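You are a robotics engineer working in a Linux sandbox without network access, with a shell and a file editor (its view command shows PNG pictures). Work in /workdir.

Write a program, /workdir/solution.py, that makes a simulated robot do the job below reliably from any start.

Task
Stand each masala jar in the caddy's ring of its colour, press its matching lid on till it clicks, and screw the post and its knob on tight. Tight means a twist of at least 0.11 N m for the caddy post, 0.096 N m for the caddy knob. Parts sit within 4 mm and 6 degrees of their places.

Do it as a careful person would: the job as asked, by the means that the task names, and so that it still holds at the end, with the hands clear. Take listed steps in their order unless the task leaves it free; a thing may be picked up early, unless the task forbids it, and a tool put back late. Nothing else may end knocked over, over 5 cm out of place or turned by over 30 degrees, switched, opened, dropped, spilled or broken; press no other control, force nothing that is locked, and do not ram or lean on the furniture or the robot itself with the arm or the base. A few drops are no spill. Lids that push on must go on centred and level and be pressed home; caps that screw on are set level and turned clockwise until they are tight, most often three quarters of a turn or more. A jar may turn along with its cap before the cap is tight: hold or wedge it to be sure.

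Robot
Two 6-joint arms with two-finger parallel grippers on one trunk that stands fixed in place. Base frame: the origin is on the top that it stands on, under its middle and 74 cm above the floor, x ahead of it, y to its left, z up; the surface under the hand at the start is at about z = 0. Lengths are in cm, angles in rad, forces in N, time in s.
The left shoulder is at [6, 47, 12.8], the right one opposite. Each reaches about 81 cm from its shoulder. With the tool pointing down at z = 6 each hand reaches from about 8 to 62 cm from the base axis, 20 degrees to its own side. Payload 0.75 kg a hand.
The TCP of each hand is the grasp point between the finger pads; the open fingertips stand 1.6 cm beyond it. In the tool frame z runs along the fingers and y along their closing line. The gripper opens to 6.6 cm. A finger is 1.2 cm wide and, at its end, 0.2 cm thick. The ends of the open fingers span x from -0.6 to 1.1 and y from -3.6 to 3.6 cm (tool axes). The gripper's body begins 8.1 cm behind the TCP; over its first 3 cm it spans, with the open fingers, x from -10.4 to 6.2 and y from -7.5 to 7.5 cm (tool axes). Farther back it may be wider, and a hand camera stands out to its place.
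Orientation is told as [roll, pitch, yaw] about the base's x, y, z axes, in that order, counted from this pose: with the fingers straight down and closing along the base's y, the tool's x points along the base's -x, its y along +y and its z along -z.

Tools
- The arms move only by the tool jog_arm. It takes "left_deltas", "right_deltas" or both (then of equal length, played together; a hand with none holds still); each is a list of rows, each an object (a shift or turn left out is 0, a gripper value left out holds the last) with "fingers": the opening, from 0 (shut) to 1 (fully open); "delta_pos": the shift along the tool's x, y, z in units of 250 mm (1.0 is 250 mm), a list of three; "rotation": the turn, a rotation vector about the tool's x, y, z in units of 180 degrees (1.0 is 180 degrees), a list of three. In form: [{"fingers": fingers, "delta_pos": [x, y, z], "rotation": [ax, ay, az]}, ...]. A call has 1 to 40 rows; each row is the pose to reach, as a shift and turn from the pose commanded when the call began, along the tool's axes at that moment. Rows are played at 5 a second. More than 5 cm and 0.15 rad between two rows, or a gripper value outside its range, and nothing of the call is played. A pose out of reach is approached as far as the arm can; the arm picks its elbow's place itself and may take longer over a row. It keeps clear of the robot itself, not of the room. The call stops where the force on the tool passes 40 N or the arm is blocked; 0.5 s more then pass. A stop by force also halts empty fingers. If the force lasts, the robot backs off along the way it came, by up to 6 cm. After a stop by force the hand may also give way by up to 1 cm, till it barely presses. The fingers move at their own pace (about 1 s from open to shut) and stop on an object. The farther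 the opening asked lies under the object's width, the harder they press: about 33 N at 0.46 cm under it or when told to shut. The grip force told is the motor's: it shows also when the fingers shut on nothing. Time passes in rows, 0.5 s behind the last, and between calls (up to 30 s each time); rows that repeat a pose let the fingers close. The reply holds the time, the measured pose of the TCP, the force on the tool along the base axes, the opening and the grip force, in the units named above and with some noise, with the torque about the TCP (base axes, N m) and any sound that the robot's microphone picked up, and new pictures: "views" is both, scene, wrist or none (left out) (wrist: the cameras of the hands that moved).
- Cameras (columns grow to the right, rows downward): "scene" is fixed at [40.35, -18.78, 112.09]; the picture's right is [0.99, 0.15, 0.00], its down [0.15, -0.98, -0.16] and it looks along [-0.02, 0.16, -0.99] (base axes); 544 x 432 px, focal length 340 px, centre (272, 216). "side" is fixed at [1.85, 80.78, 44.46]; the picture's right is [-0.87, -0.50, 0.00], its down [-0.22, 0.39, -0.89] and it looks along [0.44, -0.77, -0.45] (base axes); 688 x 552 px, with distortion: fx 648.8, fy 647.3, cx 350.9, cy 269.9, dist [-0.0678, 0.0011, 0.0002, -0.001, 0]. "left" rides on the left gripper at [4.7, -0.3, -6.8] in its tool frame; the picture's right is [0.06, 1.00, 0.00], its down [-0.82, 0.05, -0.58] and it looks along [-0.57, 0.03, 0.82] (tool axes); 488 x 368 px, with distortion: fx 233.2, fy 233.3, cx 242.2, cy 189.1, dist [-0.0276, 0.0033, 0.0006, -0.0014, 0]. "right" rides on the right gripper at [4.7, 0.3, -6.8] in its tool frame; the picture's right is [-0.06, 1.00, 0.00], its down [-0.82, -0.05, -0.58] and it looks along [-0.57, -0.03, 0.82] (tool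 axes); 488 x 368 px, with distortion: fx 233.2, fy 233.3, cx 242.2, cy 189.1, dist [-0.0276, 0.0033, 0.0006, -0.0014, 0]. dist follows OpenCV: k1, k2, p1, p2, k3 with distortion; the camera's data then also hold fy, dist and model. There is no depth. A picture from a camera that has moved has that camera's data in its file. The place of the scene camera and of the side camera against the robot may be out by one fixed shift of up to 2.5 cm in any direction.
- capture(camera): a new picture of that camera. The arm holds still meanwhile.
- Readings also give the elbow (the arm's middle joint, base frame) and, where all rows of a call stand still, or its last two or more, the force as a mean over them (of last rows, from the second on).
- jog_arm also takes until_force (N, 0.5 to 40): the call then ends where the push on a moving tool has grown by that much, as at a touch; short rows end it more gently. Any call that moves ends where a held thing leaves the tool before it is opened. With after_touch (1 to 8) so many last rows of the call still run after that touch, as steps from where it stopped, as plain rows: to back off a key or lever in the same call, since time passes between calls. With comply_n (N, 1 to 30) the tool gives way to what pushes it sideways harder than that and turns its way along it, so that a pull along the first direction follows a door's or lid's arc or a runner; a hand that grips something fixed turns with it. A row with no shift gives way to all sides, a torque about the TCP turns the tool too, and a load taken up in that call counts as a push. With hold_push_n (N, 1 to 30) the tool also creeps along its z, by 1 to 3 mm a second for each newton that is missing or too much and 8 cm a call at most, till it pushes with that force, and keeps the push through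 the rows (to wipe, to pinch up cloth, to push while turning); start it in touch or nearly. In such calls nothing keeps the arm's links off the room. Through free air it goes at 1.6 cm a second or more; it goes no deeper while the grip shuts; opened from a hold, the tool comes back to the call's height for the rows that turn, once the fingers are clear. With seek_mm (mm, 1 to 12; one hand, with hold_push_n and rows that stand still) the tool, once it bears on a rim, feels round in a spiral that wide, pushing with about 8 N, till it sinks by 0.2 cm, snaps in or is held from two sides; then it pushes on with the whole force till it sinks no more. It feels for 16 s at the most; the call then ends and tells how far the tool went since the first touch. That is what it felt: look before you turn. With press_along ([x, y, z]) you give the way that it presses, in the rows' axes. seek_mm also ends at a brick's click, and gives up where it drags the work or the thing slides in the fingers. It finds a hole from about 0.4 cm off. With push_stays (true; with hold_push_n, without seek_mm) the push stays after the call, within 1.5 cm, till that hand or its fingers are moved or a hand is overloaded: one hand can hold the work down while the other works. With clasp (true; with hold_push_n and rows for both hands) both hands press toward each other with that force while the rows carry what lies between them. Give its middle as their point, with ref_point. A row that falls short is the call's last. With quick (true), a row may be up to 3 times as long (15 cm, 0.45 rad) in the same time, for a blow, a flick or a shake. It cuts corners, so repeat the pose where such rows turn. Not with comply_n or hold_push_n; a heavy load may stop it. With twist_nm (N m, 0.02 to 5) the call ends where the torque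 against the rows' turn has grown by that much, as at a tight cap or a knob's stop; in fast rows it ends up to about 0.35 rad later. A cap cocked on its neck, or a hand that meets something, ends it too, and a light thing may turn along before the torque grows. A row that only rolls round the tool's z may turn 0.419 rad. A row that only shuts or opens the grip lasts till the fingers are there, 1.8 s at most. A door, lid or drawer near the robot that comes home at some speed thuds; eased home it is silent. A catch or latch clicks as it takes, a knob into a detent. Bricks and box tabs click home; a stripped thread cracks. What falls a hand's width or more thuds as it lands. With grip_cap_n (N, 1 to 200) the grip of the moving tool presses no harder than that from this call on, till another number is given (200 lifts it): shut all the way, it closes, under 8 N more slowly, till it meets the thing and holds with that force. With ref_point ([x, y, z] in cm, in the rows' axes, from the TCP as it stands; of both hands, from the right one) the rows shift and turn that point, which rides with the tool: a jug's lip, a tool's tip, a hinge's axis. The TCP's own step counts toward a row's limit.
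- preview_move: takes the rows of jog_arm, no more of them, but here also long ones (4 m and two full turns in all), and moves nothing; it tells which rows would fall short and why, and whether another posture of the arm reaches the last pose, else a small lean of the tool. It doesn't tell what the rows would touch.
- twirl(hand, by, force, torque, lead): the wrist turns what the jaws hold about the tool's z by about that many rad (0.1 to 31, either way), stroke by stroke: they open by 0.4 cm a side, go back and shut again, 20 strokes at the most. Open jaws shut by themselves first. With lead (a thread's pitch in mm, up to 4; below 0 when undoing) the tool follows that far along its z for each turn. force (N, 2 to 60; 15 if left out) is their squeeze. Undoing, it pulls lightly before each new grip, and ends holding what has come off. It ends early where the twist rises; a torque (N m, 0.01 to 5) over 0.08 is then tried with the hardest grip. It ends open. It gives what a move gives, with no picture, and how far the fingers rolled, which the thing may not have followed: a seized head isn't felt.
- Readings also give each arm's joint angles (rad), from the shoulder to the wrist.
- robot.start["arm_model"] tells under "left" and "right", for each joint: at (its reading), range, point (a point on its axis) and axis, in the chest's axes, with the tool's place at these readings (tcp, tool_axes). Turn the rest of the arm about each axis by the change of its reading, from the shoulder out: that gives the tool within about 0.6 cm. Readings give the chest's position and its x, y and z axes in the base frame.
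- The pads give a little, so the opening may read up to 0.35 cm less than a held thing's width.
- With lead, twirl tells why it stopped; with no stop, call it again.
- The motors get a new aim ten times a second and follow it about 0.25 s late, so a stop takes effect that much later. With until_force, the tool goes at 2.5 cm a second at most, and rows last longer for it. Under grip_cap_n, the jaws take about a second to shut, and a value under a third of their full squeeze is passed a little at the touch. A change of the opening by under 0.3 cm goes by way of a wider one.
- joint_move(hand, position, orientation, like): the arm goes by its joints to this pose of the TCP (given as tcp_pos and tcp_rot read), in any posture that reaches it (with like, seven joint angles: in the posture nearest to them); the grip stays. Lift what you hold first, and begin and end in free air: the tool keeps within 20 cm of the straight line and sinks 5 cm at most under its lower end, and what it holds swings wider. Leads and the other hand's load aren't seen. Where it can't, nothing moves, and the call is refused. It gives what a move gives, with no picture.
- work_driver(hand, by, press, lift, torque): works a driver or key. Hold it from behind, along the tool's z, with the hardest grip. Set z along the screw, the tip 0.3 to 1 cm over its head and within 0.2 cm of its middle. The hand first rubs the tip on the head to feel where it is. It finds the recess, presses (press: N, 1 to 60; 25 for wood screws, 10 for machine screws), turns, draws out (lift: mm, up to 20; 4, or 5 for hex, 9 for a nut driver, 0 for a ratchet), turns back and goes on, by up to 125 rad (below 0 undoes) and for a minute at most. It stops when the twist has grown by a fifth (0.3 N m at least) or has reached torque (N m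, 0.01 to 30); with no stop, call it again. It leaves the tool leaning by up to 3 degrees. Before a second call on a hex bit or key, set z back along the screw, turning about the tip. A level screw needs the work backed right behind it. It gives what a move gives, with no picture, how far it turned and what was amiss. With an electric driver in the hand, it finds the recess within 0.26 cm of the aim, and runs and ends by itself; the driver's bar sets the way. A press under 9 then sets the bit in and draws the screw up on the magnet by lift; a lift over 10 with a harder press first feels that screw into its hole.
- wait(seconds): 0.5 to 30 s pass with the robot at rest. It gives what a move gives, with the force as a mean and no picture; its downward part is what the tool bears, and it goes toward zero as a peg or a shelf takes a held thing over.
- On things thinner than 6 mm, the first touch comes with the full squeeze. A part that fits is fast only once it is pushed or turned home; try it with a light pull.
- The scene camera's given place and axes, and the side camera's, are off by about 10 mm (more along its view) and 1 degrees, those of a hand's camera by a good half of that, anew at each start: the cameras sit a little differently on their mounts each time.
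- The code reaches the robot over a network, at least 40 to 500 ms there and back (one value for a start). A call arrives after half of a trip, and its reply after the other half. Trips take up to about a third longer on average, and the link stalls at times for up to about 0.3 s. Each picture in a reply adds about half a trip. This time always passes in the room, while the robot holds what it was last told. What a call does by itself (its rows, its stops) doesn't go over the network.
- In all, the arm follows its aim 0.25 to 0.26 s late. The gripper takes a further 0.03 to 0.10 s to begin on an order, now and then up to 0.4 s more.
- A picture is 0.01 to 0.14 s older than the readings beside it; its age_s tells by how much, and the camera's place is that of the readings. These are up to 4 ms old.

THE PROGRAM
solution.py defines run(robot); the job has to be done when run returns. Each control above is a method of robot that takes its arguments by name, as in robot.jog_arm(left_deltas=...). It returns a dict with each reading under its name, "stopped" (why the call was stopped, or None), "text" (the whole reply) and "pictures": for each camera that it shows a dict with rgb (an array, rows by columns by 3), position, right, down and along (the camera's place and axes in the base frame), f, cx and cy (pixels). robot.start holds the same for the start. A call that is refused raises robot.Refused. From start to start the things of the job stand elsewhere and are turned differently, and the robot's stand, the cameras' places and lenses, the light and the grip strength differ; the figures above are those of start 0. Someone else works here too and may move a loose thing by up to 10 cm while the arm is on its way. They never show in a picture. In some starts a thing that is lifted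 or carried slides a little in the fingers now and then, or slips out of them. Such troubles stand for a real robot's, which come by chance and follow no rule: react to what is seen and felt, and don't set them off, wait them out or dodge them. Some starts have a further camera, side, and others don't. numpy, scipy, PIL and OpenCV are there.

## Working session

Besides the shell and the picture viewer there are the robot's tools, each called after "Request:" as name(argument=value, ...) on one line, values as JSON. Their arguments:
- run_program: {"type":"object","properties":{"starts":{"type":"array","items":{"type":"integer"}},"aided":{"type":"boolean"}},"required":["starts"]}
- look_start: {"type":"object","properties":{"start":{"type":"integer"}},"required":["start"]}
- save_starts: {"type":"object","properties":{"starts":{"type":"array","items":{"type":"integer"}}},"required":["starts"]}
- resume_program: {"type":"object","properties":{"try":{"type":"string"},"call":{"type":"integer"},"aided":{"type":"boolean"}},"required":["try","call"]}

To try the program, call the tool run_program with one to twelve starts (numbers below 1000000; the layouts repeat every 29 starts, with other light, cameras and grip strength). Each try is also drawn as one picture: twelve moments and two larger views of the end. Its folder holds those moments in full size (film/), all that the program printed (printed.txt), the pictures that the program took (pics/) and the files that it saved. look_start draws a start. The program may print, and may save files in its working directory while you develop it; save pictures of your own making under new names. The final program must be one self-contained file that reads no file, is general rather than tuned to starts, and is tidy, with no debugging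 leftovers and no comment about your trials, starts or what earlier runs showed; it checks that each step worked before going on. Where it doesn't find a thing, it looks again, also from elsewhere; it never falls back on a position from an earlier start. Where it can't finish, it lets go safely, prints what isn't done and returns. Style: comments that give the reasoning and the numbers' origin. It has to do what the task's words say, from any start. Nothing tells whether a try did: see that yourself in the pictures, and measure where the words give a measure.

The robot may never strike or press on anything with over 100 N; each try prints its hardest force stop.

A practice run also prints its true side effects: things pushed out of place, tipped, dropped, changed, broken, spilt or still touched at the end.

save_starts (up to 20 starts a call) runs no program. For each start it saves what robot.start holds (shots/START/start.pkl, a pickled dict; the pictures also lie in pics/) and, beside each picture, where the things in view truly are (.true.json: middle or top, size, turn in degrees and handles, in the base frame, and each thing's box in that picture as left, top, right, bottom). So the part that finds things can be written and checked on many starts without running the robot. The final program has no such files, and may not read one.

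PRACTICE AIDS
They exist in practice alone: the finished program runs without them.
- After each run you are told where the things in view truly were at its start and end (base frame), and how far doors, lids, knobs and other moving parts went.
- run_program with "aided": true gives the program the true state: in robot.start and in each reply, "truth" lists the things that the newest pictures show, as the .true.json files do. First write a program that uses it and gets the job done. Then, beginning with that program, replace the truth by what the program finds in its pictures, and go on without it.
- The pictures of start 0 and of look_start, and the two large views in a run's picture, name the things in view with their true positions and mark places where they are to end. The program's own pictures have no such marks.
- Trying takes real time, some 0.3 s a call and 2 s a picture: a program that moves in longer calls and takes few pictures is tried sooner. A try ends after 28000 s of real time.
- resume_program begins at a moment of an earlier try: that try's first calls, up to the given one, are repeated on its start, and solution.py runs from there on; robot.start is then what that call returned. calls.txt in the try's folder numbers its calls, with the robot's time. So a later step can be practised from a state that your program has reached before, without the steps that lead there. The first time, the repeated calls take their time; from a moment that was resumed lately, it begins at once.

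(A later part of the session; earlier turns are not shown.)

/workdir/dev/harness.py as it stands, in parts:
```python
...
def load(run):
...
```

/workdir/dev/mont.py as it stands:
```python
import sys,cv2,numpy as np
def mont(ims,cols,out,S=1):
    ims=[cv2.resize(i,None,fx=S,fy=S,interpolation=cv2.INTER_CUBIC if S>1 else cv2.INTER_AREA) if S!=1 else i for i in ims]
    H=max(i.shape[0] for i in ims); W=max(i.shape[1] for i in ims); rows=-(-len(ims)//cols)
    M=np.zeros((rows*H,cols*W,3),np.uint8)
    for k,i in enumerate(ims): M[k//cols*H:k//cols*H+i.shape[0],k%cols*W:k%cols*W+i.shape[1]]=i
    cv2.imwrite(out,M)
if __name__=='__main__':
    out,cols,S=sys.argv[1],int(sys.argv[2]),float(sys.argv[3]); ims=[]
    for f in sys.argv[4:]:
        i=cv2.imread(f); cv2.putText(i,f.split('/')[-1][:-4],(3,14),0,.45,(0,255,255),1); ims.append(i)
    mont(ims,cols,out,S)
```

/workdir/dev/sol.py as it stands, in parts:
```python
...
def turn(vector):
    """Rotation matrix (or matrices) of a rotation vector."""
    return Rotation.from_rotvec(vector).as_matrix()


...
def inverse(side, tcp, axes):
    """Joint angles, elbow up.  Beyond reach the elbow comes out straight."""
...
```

View /workdir/runs/049_start130/film.png

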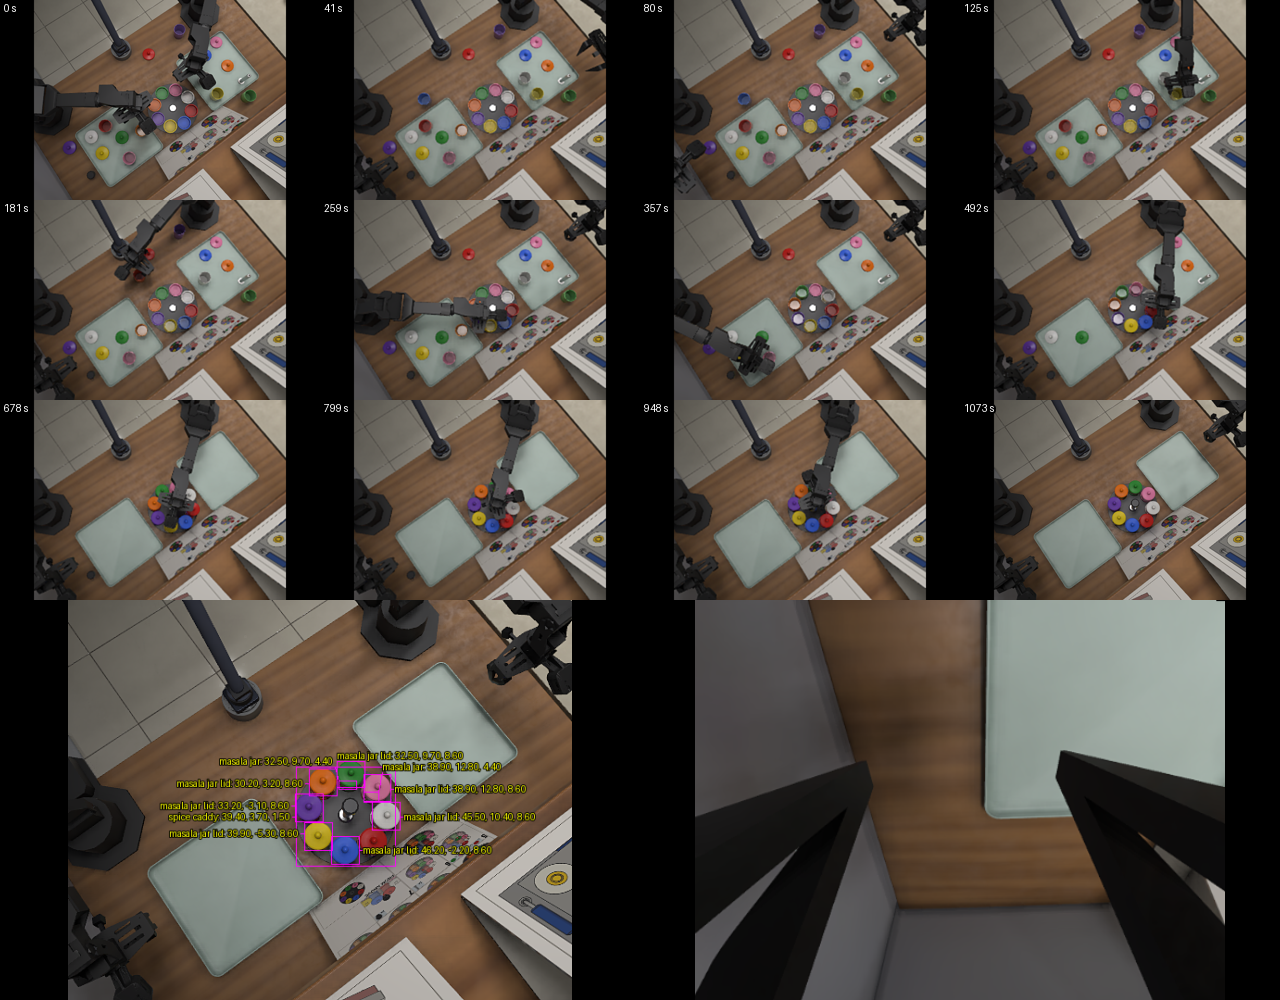

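```bash
cd /workdir; sed -n 735,800p runs/049_start130/detail.txt | cut -c1-170; python3 - <<'EOF'
import re
for l in open('/workdir/runs/049_start130/replies.txt'):
    n=int(l.split()[0])
    if 418<=n<=455 or n>=535: print(l.rstrip()[:260])
EOF
```

```text
  stroke end: tw -0.027 z 0.36 None
  [522] steer r 0.01 t 0.00 z -0.31 ang 0.014 F [4.9, -7.5, 1.3]
  [522] fit fit_close: d [ 0.     0.004 -0.007] turn [-0. -0. -0.] sup 0.52 n 30
  regrip z 0.31 width 3.65 foot [ 0.036 -0.     2.904] []
  [524] roll 4.90 of 4.90 tw -0.008
  stroke end: tw -0.008 z 0.27 None
  [527] steer r -0.05 t -0.03 z 0.02 ang 0.005 F [3.4, -5.7, 1.9]
  [527] fit fit_close: d [-0.    -0.     0.004] turn [-0. -0.  0.] sup 0.63 n 34
  regrip z 0.16 width 3.60 foot [0.054 0.    3.455] []
  [529] roll 4.90 of 4.90 tw -0.012
  stroke end: tw -0.012 z 0.08 None
  [532] steer r -0.03 t -0.07 z -0.02 ang 0.005 F [2.2, -3.2, 2.4]
  [532] fit fit_close: d [-0.001 -0.001  0.002] turn [-0.  0.  0.] sup 0.56 n 30
  [533] steer r -0.08 t -0.08 z 0.02 ang 0.005 F [-5.0, 6.9, -2.0]
  [534] steer r 0.10 t -0.05 z 0.31 ang 0.012 F [-6.6, 8.6, -2.6]
  [535] steer r 0.01 t -0.07 z -0.32 ang 0.007 F [3.0, -5.0, 1.4]
  regrip z 0.14 width 3.66 foot [0.014 0.    2.926] []
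  [537] roll 4.90 of 4.90 tw 0.029
  stroke end: tw 0.029 z 0.08 None
  [540] steer r -0.01 t -0.01 z -0.16 ang 0.002 F [4.7, -5.5, 2.2]
  [540] fit fit_close: d [-0.002 -0.008  0.013] turn [-0. -0. -0.] sup 0.57 n 31
  regrip z 0.10 width 3.59 foot [0.01  0.    3.156] []
  [542] roll 4.90 of 4.90 tw -0.015
  stroke end: tw -0.015 z 0.01 None
  [545] steer r -0.01 t -0.04 z 0.07 ang 0.005 F [1.3, -0.2, -0.2]
  [545] fit fit_close: d [-0.     0.001 -0.001] turn [-0. -0.  0.] sup 0.63 n 34
  regrip z -0.04 width 3.66 foot [-0.071  0.     3.494] []
  [548] roll 1.26 of 4.90 tw -0.274
  stroke end: tw -0.274 z -0.08 None
  [551] steer r 0.05 t 0.03 z -0.07 ang 0.012 F [6.9, -10.4, 2.2]
  [551] fit fit_close: d [ 0.003  0.002 -0.001] turn [-0. -0. -0.] sup 0.61 n 33
  [552] steer r -0.01 t 0.10 z 0.03 ang 0.015 F [6.5, -9.2, 2.7]
  [553] steer r 0.00 t 0.09 z 0.02 ang 0.015 F [3.8, -3.8, 0.5]
  [554] steer r -0.03 t 0.01 z 0.36 ang 0.014 F [-1.3, 2.0, -1.2]
  regrip z 0.03 width 3.60 foot [0.02  0.    4.062] []
  [556] steer r 0.02 t 0.01 z 0.51 ang 0.012 F [-7.2, 9.2, 0.5]
  [557] steer r 0.02 t -0.00 z 0.48 ang 0.018 F [1.9, -5.0, 12.0]
  [558] roll 0.03 of 0.03 tw 0.163
  [559] roll 0.03 of 0.03 tw 0.085
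  [560] roll 0.03 of 0.03 tw 0.137
  [561] roll 0.03 of 0.03 tw 0.129
  [562] roll 0.03 of 0.03 tw 0.317
[564 t=1067.8] check_seat left knob 
  [564] fit fit_caddy: d [-0.042  0.081 -0.026] turn [ 0.     0.    -0.351] sup 0.78 n 527
  [564] fit check_seat: d [-0.15  -0.084 -0.046] turn [-3.918  2.153 -0.   ] sup 0.59 n 38
  seat off [ 0.087 -0.199  0.   ] tilt 0.0 
[564 t=1067.8] recover
418 t=742.3 screw jog_arm {'left_deltas': 1} | [39.82, 3.29, 10.33] [-0.063, -0.07, 1.527] F[0.1, 0.7, -0.6] T[0.05, -0.05, -0.01] w1.65 g33.0 |
419 t=749.9 screw jog_arm {'left_deltas': 35, 'twist_nm': 0.09} | [39.87, 3.32, 10.28] [-0.089, 0.042, 2.815] F[-4.0, 5.7, -0.2] T[0.16, -0.11, 0.04] w1.68 g33.2 |
420 t=751.1 screw jog_arm {'left_deltas': 1} | [39.92, 3.28, 10.25] [-0.087, 0.044, 2.812] F[3.0, -3.9, 1.3] T[0.13, 0.09, 0.0] w3.66 g0.0 |
421 t=758.5 screw jog_arm {'left_deltas': 34} | [39.87, 3.24, 10.33] [-0.057, -0.077, 1.424] F[-1.8, 2.8, -0.7] T[-0.09, -0.05, -0.04] w3.66 g0.1 |
422 t=759.6 screw jog_arm {'left_deltas': 3, 'views': 'wrist'} | [39.85, 3.27, 10.32] [-0.056, -0.077, 1.428] F[3.7, -4.4, 1.2] T[0.03, 0.02, -0.01] w3.66 g0.1 |
423 t=760.9 screw jog_arm {'left_deltas': 1} | [39.74, 3.46, 9.94] [-0.049, -0.084, 1.428] F[5.3, -7.1, 1.5] T[0.14, 0.06, -0.02] w3.66 g0.0 |
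424 t=761.7 screw jog_arm {'left_deltas': 1} | [39.84, 3.43, 9.69] [-0.054, -0.084, 1.427] F[7.4, -8.3, 0.6] T[0.1, 0.15, 0.01] w3.66 g0.1 |
425 t=762.5 screw jog_arm {'left_deltas': 1} | [39.76, 3.47, 9.71] [-0.052, -0.086, 1.427] F[-0.2, -0.9, -2.9] T[-0.16, -0.03, -0.01] w3.66 g0.1 |
426 t=763.7 screw jog_arm {'left_deltas': 1} | [39.81, 3.49, 9.74] [-0.054, -0.084, 1.434] F[3.0, -4.9, -1.0] T[0.15, -0.05, 0.02] w1.67 g33.3 |
427 t=768.5 screw jog_arm {'left_deltas': 34, 'twist_nm': 0.09} | [39.84, 3.25, 9.76] [0.101, 0.009, -0.735] F[0.9, -2.0, 0.8] T[-0.05, 0.18, -0.13] w1.62 g33.1 | stopped in row 16 (left hand): the torque grew by the amount asked; the commanded pose is now the
428 t=769.2 screw jog_arm {'left_deltas': 1} | [39.84, 3.25, 9.75] [0.101, 0.009, -0.733] F[4.7, -5.8, 0.0] T[0.17, 0.19, -0.11] w1.62 g33.1 |
429 t=770.2 screw jog_arm {'left_deltas': 1} | [39.91, 3.16, 9.77] [0.099, 0.0, -0.724] F[5.0, -6.4, -0.5] T[0.07, 0.08, -0.02] w3.67 g0.2 |
430 t=774.0 screw jog_arm {'left_deltas': 16} | [39.89, 3.1, 10.63] [-0.063, -0.072, 1.478] F[-1.2, 1.8, -2.3] T[-0.12, -0.09, -0.02] w3.67 g0.1 |
431 t=775.2 screw jog_arm {'left_deltas': 3, 'views': 'wrist'} | [39.64, 3.48, 10.04] [-0.061, -0.075, 1.482] F[7.3, -9.1, 0.2] T[0.13, 0.06, 0.01] w3.67 g0.1 |
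432 t=776.4 screw jog_arm {'left_deltas': 1} | [39.66, 3.42, 10.2] [-0.064, -0.072, 1.482] F[-1.1, 1.0, -2.1] T[-0.13, -0.14, -0.04] w3.67 g0.1 |
433 t=777.2 screw jog_arm {'left_deltas': 1} | [39.76, 3.31, 10.54] [-0.068, -0.066, 1.483] F[-1.2, 2.6, -2.4] T[-0.06, -0.12, -0.02] w3.67 g0.0 |
434 t=778.0 screw jog_arm {'left_deltas': 1} | [39.76, 3.31, 10.55] [-0.068, -0.066, 1.483] F[2.4, -4.0, -0.3] T[0.03, -0.05, 0.0] w3.67 g0.1 |
435 t=779.2 screw jog_arm {'left_deltas': 1} | [39.74, 3.31, 10.56] [-0.068, -0.068, 1.482] F[4.0, -6.5, 0.1] T[-0.02, 0.1, -0.02] w1.66 g33.0 |
436 t=780.0 screw jog_arm {'left_deltas': 1} | [39.74, 3.31, 10.56] [-0.07, -0.065, 1.48] F[3.9, -5.0, 6.0] T[0.22, 0.34, -0.04] w1.66 g33.1 |
437 t=781.4 screw jog_arm {'left_deltas': 4} | [39.73, 3.31, 10.56] [-0.07, -0.065, 1.459] F[5.2, -6.9, 6.1] T[0.17, 0.16, 0.1] w1.64 g32.5 |
438 t=782.8 screw jog_arm {'left_deltas': 4} | [39.73, 3.29, 10.56] [-0.068, -0.066, 1.428] F[2.8, -5.3, 1.7] T[0.16, 0.12, 0.07] w1.64 g33.3 |
439 t=784.1 screw jog_arm {'left_deltas': 4} | [39.72, 3.27, 10.56] [-0.066, -0.066, 1.403] F[2.8, -4.1, 2.3] T[0.2, 0.13, 0.12] w1.64 g32.8 |
440 t=785.5 screw jog_arm {'left_deltas': 4} | [39.71, 3.27, 10.55] [-0.066, -0.067, 1.374] F[4.6, -6.8, 5.6] T[0.22, 0.18, 0.2] w1.64 g32.7 |
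441 t=786.9 screw jog_arm {'left_deltas': 4} | [39.72, 3.27, 10.55] [-0.063, -0.066, 1.344] F[-0.9, 0.2, 0.1] T[-0.07, -0.07, 0.12] w1.64 g33.4 |
442 t=788.3 screw jog_arm {'left_deltas': 4} | [39.71, 3.29, 10.55] [-0.061, -0.069, 1.316] F[-2.5, 3.1, 0.4] T[-0.2, 0.03, 0.15] w1.65 g33.2 |
443 t=789.7 screw jog_arm {'left_deltas': 4} | [39.71, 3.29, 10.55] [-0.06, -0.071, 1.29] F[-3.0, 3.4, -0.4] T[-0.25, -0.05, 0.13] w1.65 g32.7 |
444 t=791.1 screw jog_arm {'left_deltas': 4} | [39.71, 3.29, 10.55] [-0.058, -0.073, 1.26] F[-1.9, 2.6, 0.8] T[-0.21, -0.01, 0.14] w1.65 g32.5 |
445 t=792.5 screw jog_arm {'left_deltas': 4} | [39.71, 3.3, 10.55] [-0.056, -0.075, 1.23] F[-2.7, 3.6, 0.5] T[-0.19, -0.02, 0.17] w1.65 g32.9 |
446 t=793.8 screw jog_arm {'left_deltas': 4} | [39.71, 3.3, 10.55] [-0.052, -0.075, 1.201] F[-2.4, 1.8, 0.1] T[-0.24, 0.04, 0.21] w1.67 g32.7 |
447 t=795.2 screw jog_arm {'left_deltas': 4} | [39.71, 3.31, 10.56] [-0.049, -0.078, 1.169] F[-4.9, 6.0, -0.7] T[-0.21, -0.04, 0.2] w1.67 g32.7 |
448 t=796.6 screw jog_arm {'left_deltas': 4} | [39.69, 3.3, 10.55] [-0.049, -0.078, 1.14] F[1.5, -4.3, 2.8] T[0.23, 0.15, 0.24] w1.67 g33.2 |
449 t=798.0 screw jog_arm {'left_deltas': 4} | [39.7, 3.31, 10.56] [-0.047, -0.082, 1.11] F[-4.3, 4.5, 0.0] T[-0.21, -0.06, 0.19] w1.67 g33.2 |
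450 t=799.4 screw jog_arm {'left_deltas': 4} | [39.7, 3.31, 10.56] [-0.042, -0.08, 1.077] F[-6.0, 5.6, 0.6] T[-0.09, -0.11, 0.17] w1.67 g33.2 |
451 t=800.8 screw jog_arm {'left_deltas': 4} | [39.69, 3.31, 10.56] [-0.042, -0.084, 1.059] F[-1.1, 1.1, -0.2] T[-0.04, 0.21, 0.18] w1.67 g32.6 |
452 t=802.1 screw jog_arm {'left_deltas': 4} | [39.69, 3.31, 10.56] [-0.037, -0.086, 1.028] F[2.7, -4.2, 3.3] T[0.24, 0.22, 0.3] w1.67 g32.7 |
453 t=803.5 screw jog_arm {'left_deltas': 4} | [39.68, 3.29, 10.55] [-0.035, -0.085, 1.003] F[2.6, -4.2, 2.7] T[0.2, 0.17, 0.33] w1.67 g33.1 |
454 t=805.1 screw jog_arm {'left_deltas': 3, 'views': 'wrist'} | [39.73, 3.27, 10.53] [-0.035, -0.086, 0.969] F[3.2, -4.4, 1.5] T[0.11, 0.07, 0.01] w3.66 g0.0 |
455 t=806.4 screw jog_arm {'left_deltas': 3} | [38.73, 4.63, 20.37] [-0.031, -0.086, 0.998] F[2.0, -0.5, -2.5] T[-0.09, -0.13, 0.0] w3.66 g0.1 |
535 t=1002.1 screw jog_arm {'left_deltas': 1} | [39.5, 3.45, 15.73] [-0.063, -0.068, 1.475] F[3.0, -5.0, 1.4] T[0.06, 0.1, -0.02] w6.41 g0.0 |
536 t=1003.3 screw jog_arm {'left_deltas': 1} | [39.56, 3.51, 15.4] [-0.061, -0.071, 1.475] F[-3.5, 3.7, -0.9] T[-0.17, -0.09, 0.0] w3.66 g33.1 |
537 t=1011.1 screw jog_arm {'left_deltas': 34, 'twist_nm': 0.09} | [39.6, 3.5, 15.34] [-0.082, 0.045, 2.864] F[-2.9, 3.2, 0.0] T[0.02, -0.08, 0.06] w3.66 g33.5 |
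538 t=1012.2 screw jog_arm {'left_deltas': 1} | [39.62, 3.47, 15.59] [-0.079, 0.051, 2.853] F[2.9, -3.9, 1.6] T[0.14, 0.13, 0.01] w6.34 g0.1 |
539 t=1019.6 screw jog_arm {'left_deltas': 34} | [39.62, 3.48, 15.64] [-0.063, -0.068, 1.47] F[-2.7, 3.9, -1.0] T[-0.02, -0.11, -0.04] w6.34 g0.0 |
540 t=1020.8 screw jog_arm {'left_deltas': 3, 'views': 'wrist'} | [39.59, 3.51, 15.58] [-0.063, -0.07, 1.475] F[4.7, -5.5, 2.2] T[0.09, 0.13, 0.01] w6.34 g0.1 |
541 t=1023.1 screw jog_arm {'left_deltas': 1} | [39.57, 3.49, 15.59] [-0.061, -0.07, 1.473] F[-0.9, 1.3, -0.7] T[-0.07, -0.12, 0.0] w3.59 g32.9 |
542 t=1032.1 screw jog_arm {'left_deltas': 34, 'twist_nm': 0.09} | [39.6, 3.54, 15.51] [-0.082, 0.047, 2.864] F[1.9, -3.0, 5.0] T[0.24, 0.05, 0.04] w3.59 g32.9 |
543 t=1033.1 screw jog_arm {'left_deltas': 1} | [39.61, 3.53, 15.49] [-0.082, 0.049, 2.857] F[0.7, -2.0, 0.6] T[0.03, 0.04, 0.0] w6.42 g0.2 |
544 t=1040.5 screw jog_arm {'left_deltas': 34} | [39.57, 3.54, 15.8] [-0.063, -0.07, 1.469] F[1.5, -2.7, 0.5] T[0.14, 0.06, 0.02] w6.42 g0.0 |
545 t=1041.7 screw jog_arm {'left_deltas': 3, 'views': 'wrist'} | [39.56, 3.53, 15.81] [-0.063, -0.068, 1.475] F[1.3, -0.2, -0.2] T[0.06, 0.07, 0.01] w6.42 g0.2 |
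546 t=1043.8 screw jog_arm {'left_deltas': 1} | [39.55, 3.52, 15.79] [-0.064, -0.066, 1.474] F[4.3, -7.2, 7.5] T[0.17, 0.14, 0.02] w3.66 g32.6 |
547 t=1046.9 screw jog_arm {'left_deltas': 34, 'twist_nm': 0.09} | [39.53, 3.55, 15.76] [0.045, -0.08, 0.211] F[0.9, -1.1, -0.1] T[0.1, 0.13, -0.19] w3.66 g32.5 | stopped in row 10 (left hand): the torque grew by the amount asked; the commanded pose is now the
548 t=1047.6 screw jog_arm {'left_deltas': 1} | [39.53, 3.56, 15.75] [0.044, -0.08, 0.213] F[8.0, -10.4, 3.4] T[0.54, 0.38, -0.18] w3.66 g32.8 |
549 t=1048.8 screw jog_arm {'left_deltas': 1} | [39.55, 3.53, 16.07] [0.037, -0.084, 0.234] F[-1.0, 1.5, -2.2] T[-0.09, -0.15, -0.02] w6.34 g0.0 |
550 t=1051.2 screw jog_arm {'left_deltas': 9} | [39.67, 3.55, 15.77] [-0.074, -0.058, 1.536] F[4.9, -6.4, 0.3] T[-0.01, 0.01, 0.01] w6.34 g0.1 |
551 t=1052.4 screw jog_arm {'left_deltas': 3, 'views': 'wrist'} | [39.65, 3.55, 15.66] [-0.071, -0.058, 1.543] F[6.9, -10.4, 2.2] T[0.13, 0.05, 0.06] w6.34 g0.0 |
552 t=1053.6 screw jog_arm {'left_deltas': 1} | [39.65, 3.55, 15.69] [-0.073, -0.057, 1.545] F[6.5, -9.2, 2.7] T[0.19, 0.06, 0.0] w6.34 g0.1 |
553 t=1054.4 screw jog_arm {'left_deltas': 1} | [39.65, 3.54, 15.71] [-0.073, -0.056, 1.545] F[3.8, -3.8, 0.5] T[0.04, -0.01, -0.01] w6.34 g0.0 |
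554 t=1055.2 screw jog_arm {'left_deltas': 1} | [39.56, 3.51, 16.07] [-0.075, -0.056, 1.541] F[-1.3, 2.0, -1.2] T[-0.14, -0.07, 0.0] w6.34 g0.0 |
555 t=1056.5 screw jog_arm {'left_deltas': 1} | [39.55, 3.54, 16.43] [-0.075, -0.054, 1.543] F[2.3, -3.0, 0.8] T[0.11, 0.23, 0.1] w3.6 g32.4 |
556 t=1057.3 screw jog_arm {'left_deltas': 1} | [39.56, 3.51, 16.44] [-0.075, -0.058, 1.543] F[-7.2, 9.2, 0.5] T[-0.22, 0.1, 0.04] w3.6 g33.4 |
557 t=1058.1 screw jog_arm {'left_deltas': 1} | [39.55, 3.52, 16.42] [-0.079, -0.054, 1.543] F[1.9, -5.0, 12.0] T[0.14, 0.47, 0.07] w3.63 g32.8 |
558 t=1059.5 screw jog_arm {'left_deltas': 4} | [39.57, 3.51, 16.43] [-0.079, -0.056, 1.527] F[-3.3, 6.7, 1.4] T[-0.13, 0.04, 0.19] w3.63 g33.2 |
559 t=1060.9 screw jog_arm {'left_deltas': 4} | [39.57, 3.52, 16.42] [-0.079, -0.058, 1.501] F[0.6, 0.1, 8.2] T[0.03, 0.13, 0.13] w3.63 g33.3 |
560 t=1062.2 screw jog_arm {'left_deltas': 4} | [39.56, 3.53, 16.42] [-0.077, -0.059, 1.47] F[1.5, -3.7, 8.3] T[0.06, 0.23, 0.19] w3.63 g32.8 |
561 t=1063.6 screw jog_arm {'left_deltas': 4} | [39.56, 3.53, 16.42] [-0.077, -0.061, 1.441] F[2.4, -1.8, 8.4] T[0.08, 0.16, 0.18] w3.63 g32.6 |
562 t=1065.0 screw jog_arm {'left_deltas': 4} | [39.56, 3.53, 16.42] [-0.077, -0.061, 1.433] F[1.6, -3.2, 11.1] T[0.11, 0.33, 0.38] w3.63 g33.2 |
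563 t=1066.6 screw jog_arm {'left_deltas': 3, 'views': 'wrist'} | [39.37, 3.39, 16.01] [-0.072, -0.068, 1.382] F[-1.4, 2.1, -0.1] T[0.01, 0.03, 0.01] w6.34 g0.0 |
564 t=1067.8 screw jog_arm {'left_deltas': 3} | [38.1, 4.98, 23.27] [-0.103, -0.035, 1.398] F[-0.2, 0.9, -2.2] T[-0.12, -0.1, 0.04] w6.34 g0.1 |
565 t=1069.0 recover jog_arm {'left_deltas': 2} | [38.16, 4.93, 25.43] [-0.156, 0.012, 1.396] F[4.4, -6.0, 2.2] T[-0.02, 0.07, -0.03] w6.34 g0.0 |
566 t=1069.8 recover joint_move {'hand': 'left', 'position': [38.1215650381603, 4.989022067558194, 26.249070532112977], 'like': [0.955, 0.67, 0.0, 0.469, -0.105, 1.88, 2.314], 'orientation': [-0.1659152057344513, 0.024649429824792124, 1.3686298037682196]} | [3
567 t=1073.5 recover jog_arm {'left_deltas': 15} | [36.08, 47.8, 22.47] [0.096, 0.035, -0.066] F[5.0, 0.4, 0.7] T[0.01, 0.06, 0.03] w6.34 g0.1 |
```

```bash
cd /workdir/runs/049_start130; rm -f /tmp/m.png; ls ov | sed -n '/39[0-9]/,/46[0-9]/p' | tr '\n' ' '; ls pics | tail -40 | tr '\n' ' '; python3 /workdir/dev/mont.py /tmp/m.png 3 0.5 ov/403.jpg ov/409.jpg ov/414.jpg ov/422.jpg ov/431.jpg ov/455.jpg
```

```text
390.jpg 392.jpg 399.jpg 403.jpg 409.jpg 414.jpg 422.jpg 431.jpg 455.jpg 459.jpg 461.jpg 505_left.json 505_left.png 510_right.json 510_right.png 512_right.json 512_right.png 519_right.json 519_right.png 523_right.json 523_right.png 527_left.json 527_left.png 529_left.json 529_left.png 533_left.json 533_left.png 535_left.json 535_left.png 541_left.json 541_left.png 545_left.json 545_left.png 553_left.json 553_left.png 567_left.json 567_left.png 576_left.json 576_left.png 581_left.json 581_left.png 586_left.json 586_left.png 595_left.json 595_left.png 600_left.json 600_left.png 606_left.json 606_left.png 619_left.json 619_left.png 
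```

View /tmp/m.png

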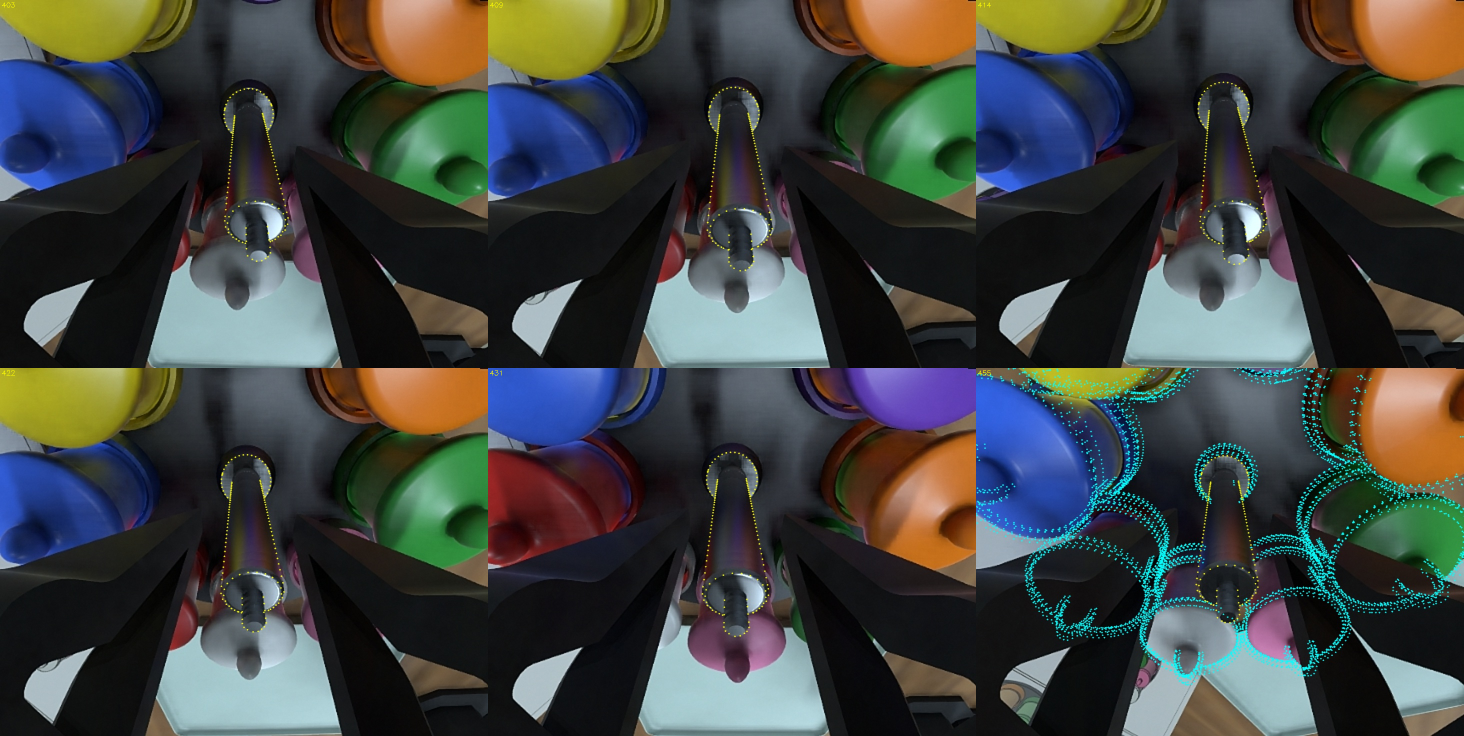

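```bash
cd /workdir; python3 - <<'EOF'
import re
for l in open('/workdir/runs/049_start129/replies.txt'):
    n=int(l.split()[0])
    if 207<=n<=226: print(l.rstrip()[:420])
EOF
grep -n "trip blue lid" runs/049_start129/detail.txt | head -2; awk '/trip blue lid/{c++} c==1' runs/049_start129/detail.txt | head -50 | cut -c1-170
```

```text
207 t=403.8 pick jog_arm {'left_deltas': 3, 'views': 'wrist'} | [22.34, 29.11, 6.01] [-0.028, -0.251, -0.784] F[0.0, 0.1, 2.0] T[0.12, 0.06, -0.02] w3.21 g0.1 |
208 t=404.7 pick jog_arm {'left_deltas': 1} | [22.3, 29.23, 4.21] [-0.028, -0.25, -0.784] F[-0.6, -0.3, 3.2] T[0.12, 0.06, -0.01] w3.21 g0.0 |
209 t=405.6 pick jog_arm {'left_deltas': 1} | [22.33, 29.2, 3.58] [-0.028, -0.251, -0.784] F[0.4, -1.1, 2.3] T[0.13, 0.06, -0.03] w3.21 g0.1 |
210 t=406.9 pick jog_arm {'left_deltas': 1} | [22.34, 29.2, 3.51] [-0.026, -0.253, -0.784] F[1.8, -0.8, 5.7] T[0.04, 0.15, 0.0] w1.35 g22.5 |
211 t=411.1 bring_over jog_arm {'left_deltas': 16, 'views': 'wrist'} | [36.21, -5.49, 15.37] [-0.03, -0.237, -0.887] F[-5.5, 8.3, -3.0] T[-0.16, -0.04, -0.04] w1.35 g22.2 |
212 t=413.2 bring_over jog_arm {'left_deltas': 6} | [43.91, -1.37, 13.22] [-0.033, -0.234, -0.881] F[1.5, -0.6, 1.9] T[0.09, 0.08, -0.02] w1.35 g21.9 |
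213 t=414.4 bring_over jog_arm {'left_deltas': 3, 'views': 'wrist'} | [43.84, -1.36, 10.22] [-0.033, -0.211, -0.881] F[8.4, -10.0, 3.6] T[0.14, 0.17, 0.01] w1.35 g21.5 | heard: snap
214 t=415.6 bring_over jog_arm {'left_deltas': 1} | [43.87, -1.41, 11.66] [-0.038, -0.194, -0.885] F[-4.5, 4.9, -0.1] T[-0.05, -0.09, 0.0] w1.34 g22.3 |
215 t=416.4 bring_over jog_arm {'left_deltas': 1} | [43.67, -1.07, 11.73] [-0.044, -0.173, -0.881] F[-3.2, 4.1, -0.5] T[-0.12, -0.14, 0.01] w1.34 g22.0 |
216 t=417.3 bring_over jog_arm {'left_deltas': 1} | [43.71, -1.07, 11.67] [-0.045, -0.176, -0.883] F[3.7, -5.5, 6.1] T[0.23, 0.09, 0.0] w1.34 g22.4 |
217 t=418.1 bring_over jog_arm {'left_deltas': 1} | [43.73, -1.09, 11.66] [-0.045, -0.178, -0.883] F[3.4, -4.1, 4.7] T[0.12, 0.06, 0.0] w1.34 g22.1 |
218 t=419.1 bring_over jog_arm {'left_deltas': 1} | [43.73, -1.09, 11.66] [-0.045, -0.178, -0.883] F[4.9, -5.2, 3.9] T[0.14, 0.07, 0.02] w1.34 g21.8 |
219 t=419.9 press_lid jog_arm {'left_deltas': 1} | [44.09, -1.5, 11.4] [-0.046, -0.201, -0.885] F[4.5, -6.7, 9.7] T[0.16, 0.07, -0.06] w1.34 g22.0 |
220 t=422.0 press_lid jog_arm {'left_deltas': 1} | [44.14, -1.56, 12.13] [-0.045, -0.211, -0.885] F[-3.0, 4.0, 0.3] T[-0.14, -0.13, 0.02] w3.24 g0.0 |
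221 t=422.8 press_lid jog_arm {'left_deltas': 5, 'views': 'wrist'} | [44.14, -1.57, 12.13] [-0.045, -0.213, -0.885] F[-2.8, 3.3, -0.3] T[-0.12, -0.06, -0.01] w3.24 g0.0 | left hand out of reach, approached as far as the arm can: row 1 (row 1: the arm is stretched; short by 1.9 cm and 0.052 rad)
222 t=423.7 recover jog_arm {'left_deltas': 1} | [44.14, -1.57, 12.13] [-0.045, -0.213, -0.885] F[-1.8, 4.2, -0.9] T[-0.11, -0.08, -0.01] w3.24 g0.0 |
223 t=425.7 recover jog_arm {'left_deltas': 1} | [44.14, -1.56, 11.87] [-0.045, -0.207, -0.885] F[-1.7, 2.0, -0.1] T[-0.16, -0.05, -0.01] w5.84 g0.0 |
224 t=426.7 recover jog_arm {'left_deltas': 2} | [44.16, -1.65, 17.31] [-0.051, -0.344, -0.882] F[5.2, -7.7, 1.9] T[0.07, -0.04, -0.01] w5.84 g0.0 |
225 t=428.1 plan jog_arm {'left_deltas': 2} | [44.2, -1.65, 18.88] [-0.049, -0.367, -0.881] F[-1.9, 2.4, -3.3] T[-0.12, -0.05, -0.02] w5.84 g0.1 |
226 t=429.0 plan joint_move {'hand': 'left', 'position': [44.15773212549019, -1.6491873964298431, 20.297714675489264], 'like': [0.89, 0.815, 0.0, 0.468, 0.045, 1.492, 0.003], 'orientation': [-0.048589106631673096, -0.3896905484213309, -0.8807983818505858]} | [44.19, -1.64, 18.92] [-0.049, -0.367, -0.881] F[4.1, -5.5, 3.0] T[0.13, 0.1, -0.02] w5.84 g0.1 |
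275:[203 t=391.1] trip blue lid
301:[224 t=426.7] trip blue lid
[203 t=391.1] trip blue lid
[203 t=391.1] plan blue lid
  plan left lean 0.25 yaws -0.82 -0.90 from [22.533 29.223  0.2  ] wait None
[204 t=397.8] pick left blue lid 
  [205] fit refit: d [-0.009  0.09   0.115] turn [0. 0. 0.] sup 0.89 n 87
  [207] steer r 0.04 t -0.02 z 0.06 ang 0.013 F [0.0, 0.1, 2.0]
  [207] fit refit: d [-0.033  0.039  0.054] turn [0. 0. 0.] sup 0.90 n 85
  [208] steer r -0.03 t -0.00 z 0.01 ang 0.012 F [-0.6, -0.3, 3.2]
  [209] steer r 0.01 t -0.01 z -0.02 ang 0.014 F [0.4, -1.1, 2.3]
  width 1.35 grip 22.5
[210 t=406.9] bring_over left 
  [211] load: d [ 0.032  0.008 -0.02 ] turn [-0.142 -1.376  0.   ] foot [0.806 0.008 3.023] at [36.526 -5.489 12.312]
  [211] fit fit_caddy: d [ 0.137 -0.047  0.038] turn [-0.   -0.   -0.03] sup 0.60 n 169
  [211] fit bring_over: d [-0.027 -0.02  -0.02 ] turn [ 0. -0.  0.] sup 0.82 n 59
  [213] steer r -0.12 t -0.06 z -1.52 ang 0.018 F [8.4, -10.0, 3.6] heard: snap
  [213] load: d [-0.144  0.011  0.025] turn [-0.489 -3.527  0.   ] foot [0.662 0.019 3.048] at [44.188 -1.347  7.147]
  [213] fit fit_caddy: d [-0.049  0.009  0.014] turn [-0.    -0.     0.208] sup 0.60 n 97
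  [214] steer r 0.11 t -0.06 z 0.61 ang 0.027 F [-4.5, 4.9, -0.1]
  [215] steer r -0.34 t -0.03 z 0.06 ang 0.007 F [-3.2, 4.1, -0.5]
  [216] steer r -0.31 t 0.00 z -0.06 ang 0.009 F [3.7, -5.5, 6.1]
  [217] steer r -0.28 t 0.01 z -0.01 ang 0.011 F [3.4, -4.1, 4.7]
  [218] steer r -0.28 t 0.01 z -0.01 ang 0.011 F [4.9, -5.2, 3.9]
[218 t=419.1] press_lid left  
  [219] steer r 0.34 t 0.03 z 1.10 ang 0.034 F [4.5, -6.7, 9.7]
  TROUBLE in trip the left arm fell short of its aim
[221 t=422.8] recover
```

```bash
cd /workdir/dev; cat > t60.py <<'EOF'
from watch import *
L={e['n']:e for e in load('049_start129')}
job=pickle.load(open('/workdir/runs/049_start129/state_203.pkl','rb'))
arm=job.arms[0]; aim=arm.aim
print('offsets',np.degrees(arm.offsets))
for n in range(204,227):
    e=L[n]
    if 'left_deltas' not in e['kw']: continue
    rows=e['kw']['left_deltas']
    P=[(aim[0]+aim[1]@np.array(r['delta_pos'])*25, aim[1]@turn(np.array(r['rotation'])*np.pi)) for r in rows]
    aim=P[-1]
    q=np.array(e['left_joint angles'])[[0,1,3,4,5,6]]
    print(n,'aim',aim[0],'read',e['left_tcp_pos'],'q aim',np.round(inverse('left',*aim),3).tolist(),'q',q.tolist())
    if n in(221,220,213): print('    rows',[(np.round(p[0],2).tolist(),round(inverse('left',*p)[2],3)) for p in P])
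print(L[1]['text'][:300]); print(L[0]['arm_model']['left'])
EOF
python3 t60.py
```

```text
offsets [-0.221 -0.143  0.257  1.474 -0.726  0.816]
205 aim [21.163 30.202 11.673] read [21.21, 30.27, 11.71] q aim [-0.818, -0.535, 2.466, -0.026, 0.971, -0.014] q [0.812, -0.538, 2.466, 0.031, 0.974, 0.01]
206 aim [22.305 29.125  7.457] read [22.35, 29.0, 7.92] q aim [-0.816, -0.392, 2.523, -0.026, 0.771, -0.012] q [0.817, -0.405, 2.517, 0.03, 0.78, 0.014]
207 aim [22.286 29.266  5.487] read [22.34, 29.11, 6.01] q aim [-0.814, -0.345, 2.566, -0.027, 0.681, -0.009] q [0.815, -0.361, 2.559, 0.03, 0.693, 0.005]
208 aim [22.27  29.361  3.674] read [22.3, 29.23, 4.21] q aim [-0.813, -0.292, 2.601, -0.028, 0.594, -0.007] q [0.812, -0.312, 2.595, 0.037, 0.609, -0.003]
209 aim [22.298 29.352  3.06 ] read [22.33, 29.2, 3.58] q aim [-0.813, -0.271, 2.61, -0.028, 0.563, -0.007] q [0.812, -0.29, 2.606, 0.038, 0.576, -0.005]
210 aim [22.298 29.352  3.06 ] read [22.34, 29.2, 3.51] q aim [-0.813, -0.271, 2.61, -0.028, 0.563, -0.007] q [0.812, -0.29, 2.609, 0.037, 0.569, -0.005]
211 aim [36.718 -5.39  15.269] read [36.21, -5.49, 15.37] q aim [-1.044, 0.886, 0.432, 0.01, 1.587, -0.155] q [1.051, 0.866, 0.468, -0.009, 1.571, 0.159]
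212 aim [43.923 -1.369 12.638] read [43.91, -1.37, 13.22] q aim [-0.896, 0.922, 0.451, -0.031, 1.539, -0.013] q [0.897, 0.925, 0.424, 0.03, 1.559, 0.012]
213 aim [43.929 -1.362 11.155] read [43.84, -1.36, 10.22] q aim [-0.896, 0.896, 0.551, -0.031, 1.465, -0.012] q [0.897, 0.915, 0.543, 0.03, 1.473, 0.012]
    rows [([43.93, -1.36, 11.16], np.float64(0.551)), ([43.93, -1.36, 11.16], np.float64(0.551)), ([43.93, -1.36, 11.16], np.float64(0.551))]
214 aim [43.97  -1.328 11.69 ] read [43.87, -1.41, 11.66] q aim [-0.892, 1.007, 0.312, -0.039, 1.628, -0.012] q [0.895, 1.009, 0.309, 0.035, 1.632, 0.012]
215 aim [43.741 -0.944 11.694] read [43.67, -1.07, 11.73] q aim [-0.89, 1.006, 0.312, -0.042, 1.651, -0.013] q [0.892, 1.019, 0.283, 0.042, 1.665, 0.014]
216 aim [43.757 -0.931 11.694] read [43.71, -1.07, 11.67] q aim [-0.89, 1.006, 0.312, -0.042, 1.651, -0.013] q [0.892, 1.011, 0.304, 0.044, 1.651, 0.012]
217 aim [43.752 -0.935 11.694] read [43.73, -1.09, 11.66] q aim [-0.89, 1.006, 0.312, -0.042, 1.651, -0.013] q [0.892, 1.011, 0.304, 0.044, 1.649, 0.01]
218 aim [43.745 -0.941 11.694] read [43.73, -1.09, 11.66] q aim [-0.89, 1.006, 0.312, -0.042, 1.651, -0.013] q [0.892, 1.011, 0.305, 0.044, 1.649, 0.01]
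219 aim [43.896 -1.145 10.341] read [44.09, -1.5, 11.4] q aim [-0.89, 0.994, 0.381, -0.042, 1.593, -0.012] q [0.89, 1.005, 0.326, 0.044, 1.609, 0.007]
220 aim [43.896 -1.145 10.341] read [44.14, -1.56, 12.13] q aim [-0.89, 0.994, 0.381, -0.042, 1.593, -0.012] q [0.89, 1.023, 0.269, 0.045, 1.639, 0.007]
    rows [([43.9, -1.15, 10.34], np.float64(0.381))]
221 aim [43.274 -0.384 19.427] read [44.14, -1.57, 12.13] q aim [-0.89, 0.817, 0.432, -0.043, 1.593, -0.012] q [0.89, 1.023, 0.269, 0.045, 1.639, 0.007]
    rows [([44.15, -1.57, 13.87], np.float64(0.458)), ([44.15, -1.58, 15.62], np.float64(0.472)), ([43.27, -0.38, 19.43], np.float64(0.432)), ([43.27, -0.38, 19.43], np.float64(0.432)), ([43.27, -0.38, 19.43], np.float64(0.432))]
222 aim [43.274 -0.384 19.427] read [44.14, -1.57, 12.13] q aim [-0.89, 0.817, 0.432, -0.043, 1.593, -0.012] q [0.89, 1.023, 0.269, 0.045, 1.639, 0.007]
223 aim [43.274 -0.384 19.427] read [44.14, -1.56, 11.87] q aim [-0.89, 0.817, 0.432, -0.043, 1.593, -0.012] q [0.89, 1.023, 0.276, 0.044, 1.634, 0.007]
224 aim [42.931  0.053 26.12 ] read [44.16, -1.65, 17.31] q aim [-0.89, 0.666, 0.516, -0.043, 1.506, -0.012] q [0.89, 0.817, 0.517, 0.047, 1.464, 0.003]
225 aim [42.854  0.081 27.571] read [44.2, -1.65, 18.88] q aim [-0.891, 0.674, 0.458, -0.043, 1.534, -0.014] q [0.89, 0.815, 0.468, 0.045, 1.492, 0.003]
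t: 3.0
left_tcp_pos: [33.01, 12.28, 21.37]
left_tcp_rot: [0.012, 0.01, -0.005]
left_force: [0.1, -0.7, 0.3]
left_ft_torque: [-0.01, -0.05, 0.02]
left_width: 6.58
left_grip_force: 0.2
left_joint angles: [0.909, 0.291, 0.0, 1.229, 0.0, 1.639, 0.902]
left_elbow: [14.92, 35.53, 39.83]
right_tcp_pos: [36
{'at': [0.90914, 0.29147, 0.0, 1.22819, 0.00017, 1.63817, 0.90268], 'range': [[-3.05433, 3.05433], [-1.81514, 1.22173], [0.0, 0.0], [0.03491, 3.10669], [-3.05433, 3.05433], [-1.8326, 2.19911], [-3.05433, 3.05433]], 'point': [[6.0, 47.0, -4.8], [6.0, 47.0, 0.0], [6.0, 47.0, 0.0], [14.8, 35.7, 27.03], [27.07, 19.94, 28.05], [33.21, 12.06, 28.56], [33.1, 12.19, 18.09]], 'axis': [[0.0, 0.0, -1.0], [0.789, 0.6144, 0.0], [0.0, 0.0, 0.0], [0.789, 0.6144, 0.0], [-0.6136, 0.788, -0.0511], [0.789, 0.6144, -0.0001], [0.0101, -0.0128, 0.9999]], 'slides': [False, False, False, False, False, False, False], 'tcp': [33.02, 12.31, 8.59], 'tool_axes': [[-0.9999, 0.0056, 0.0094], [0.0057, 0.9999, 0.0127], [-0.0093, 0.0128, -0.9999]]}
```

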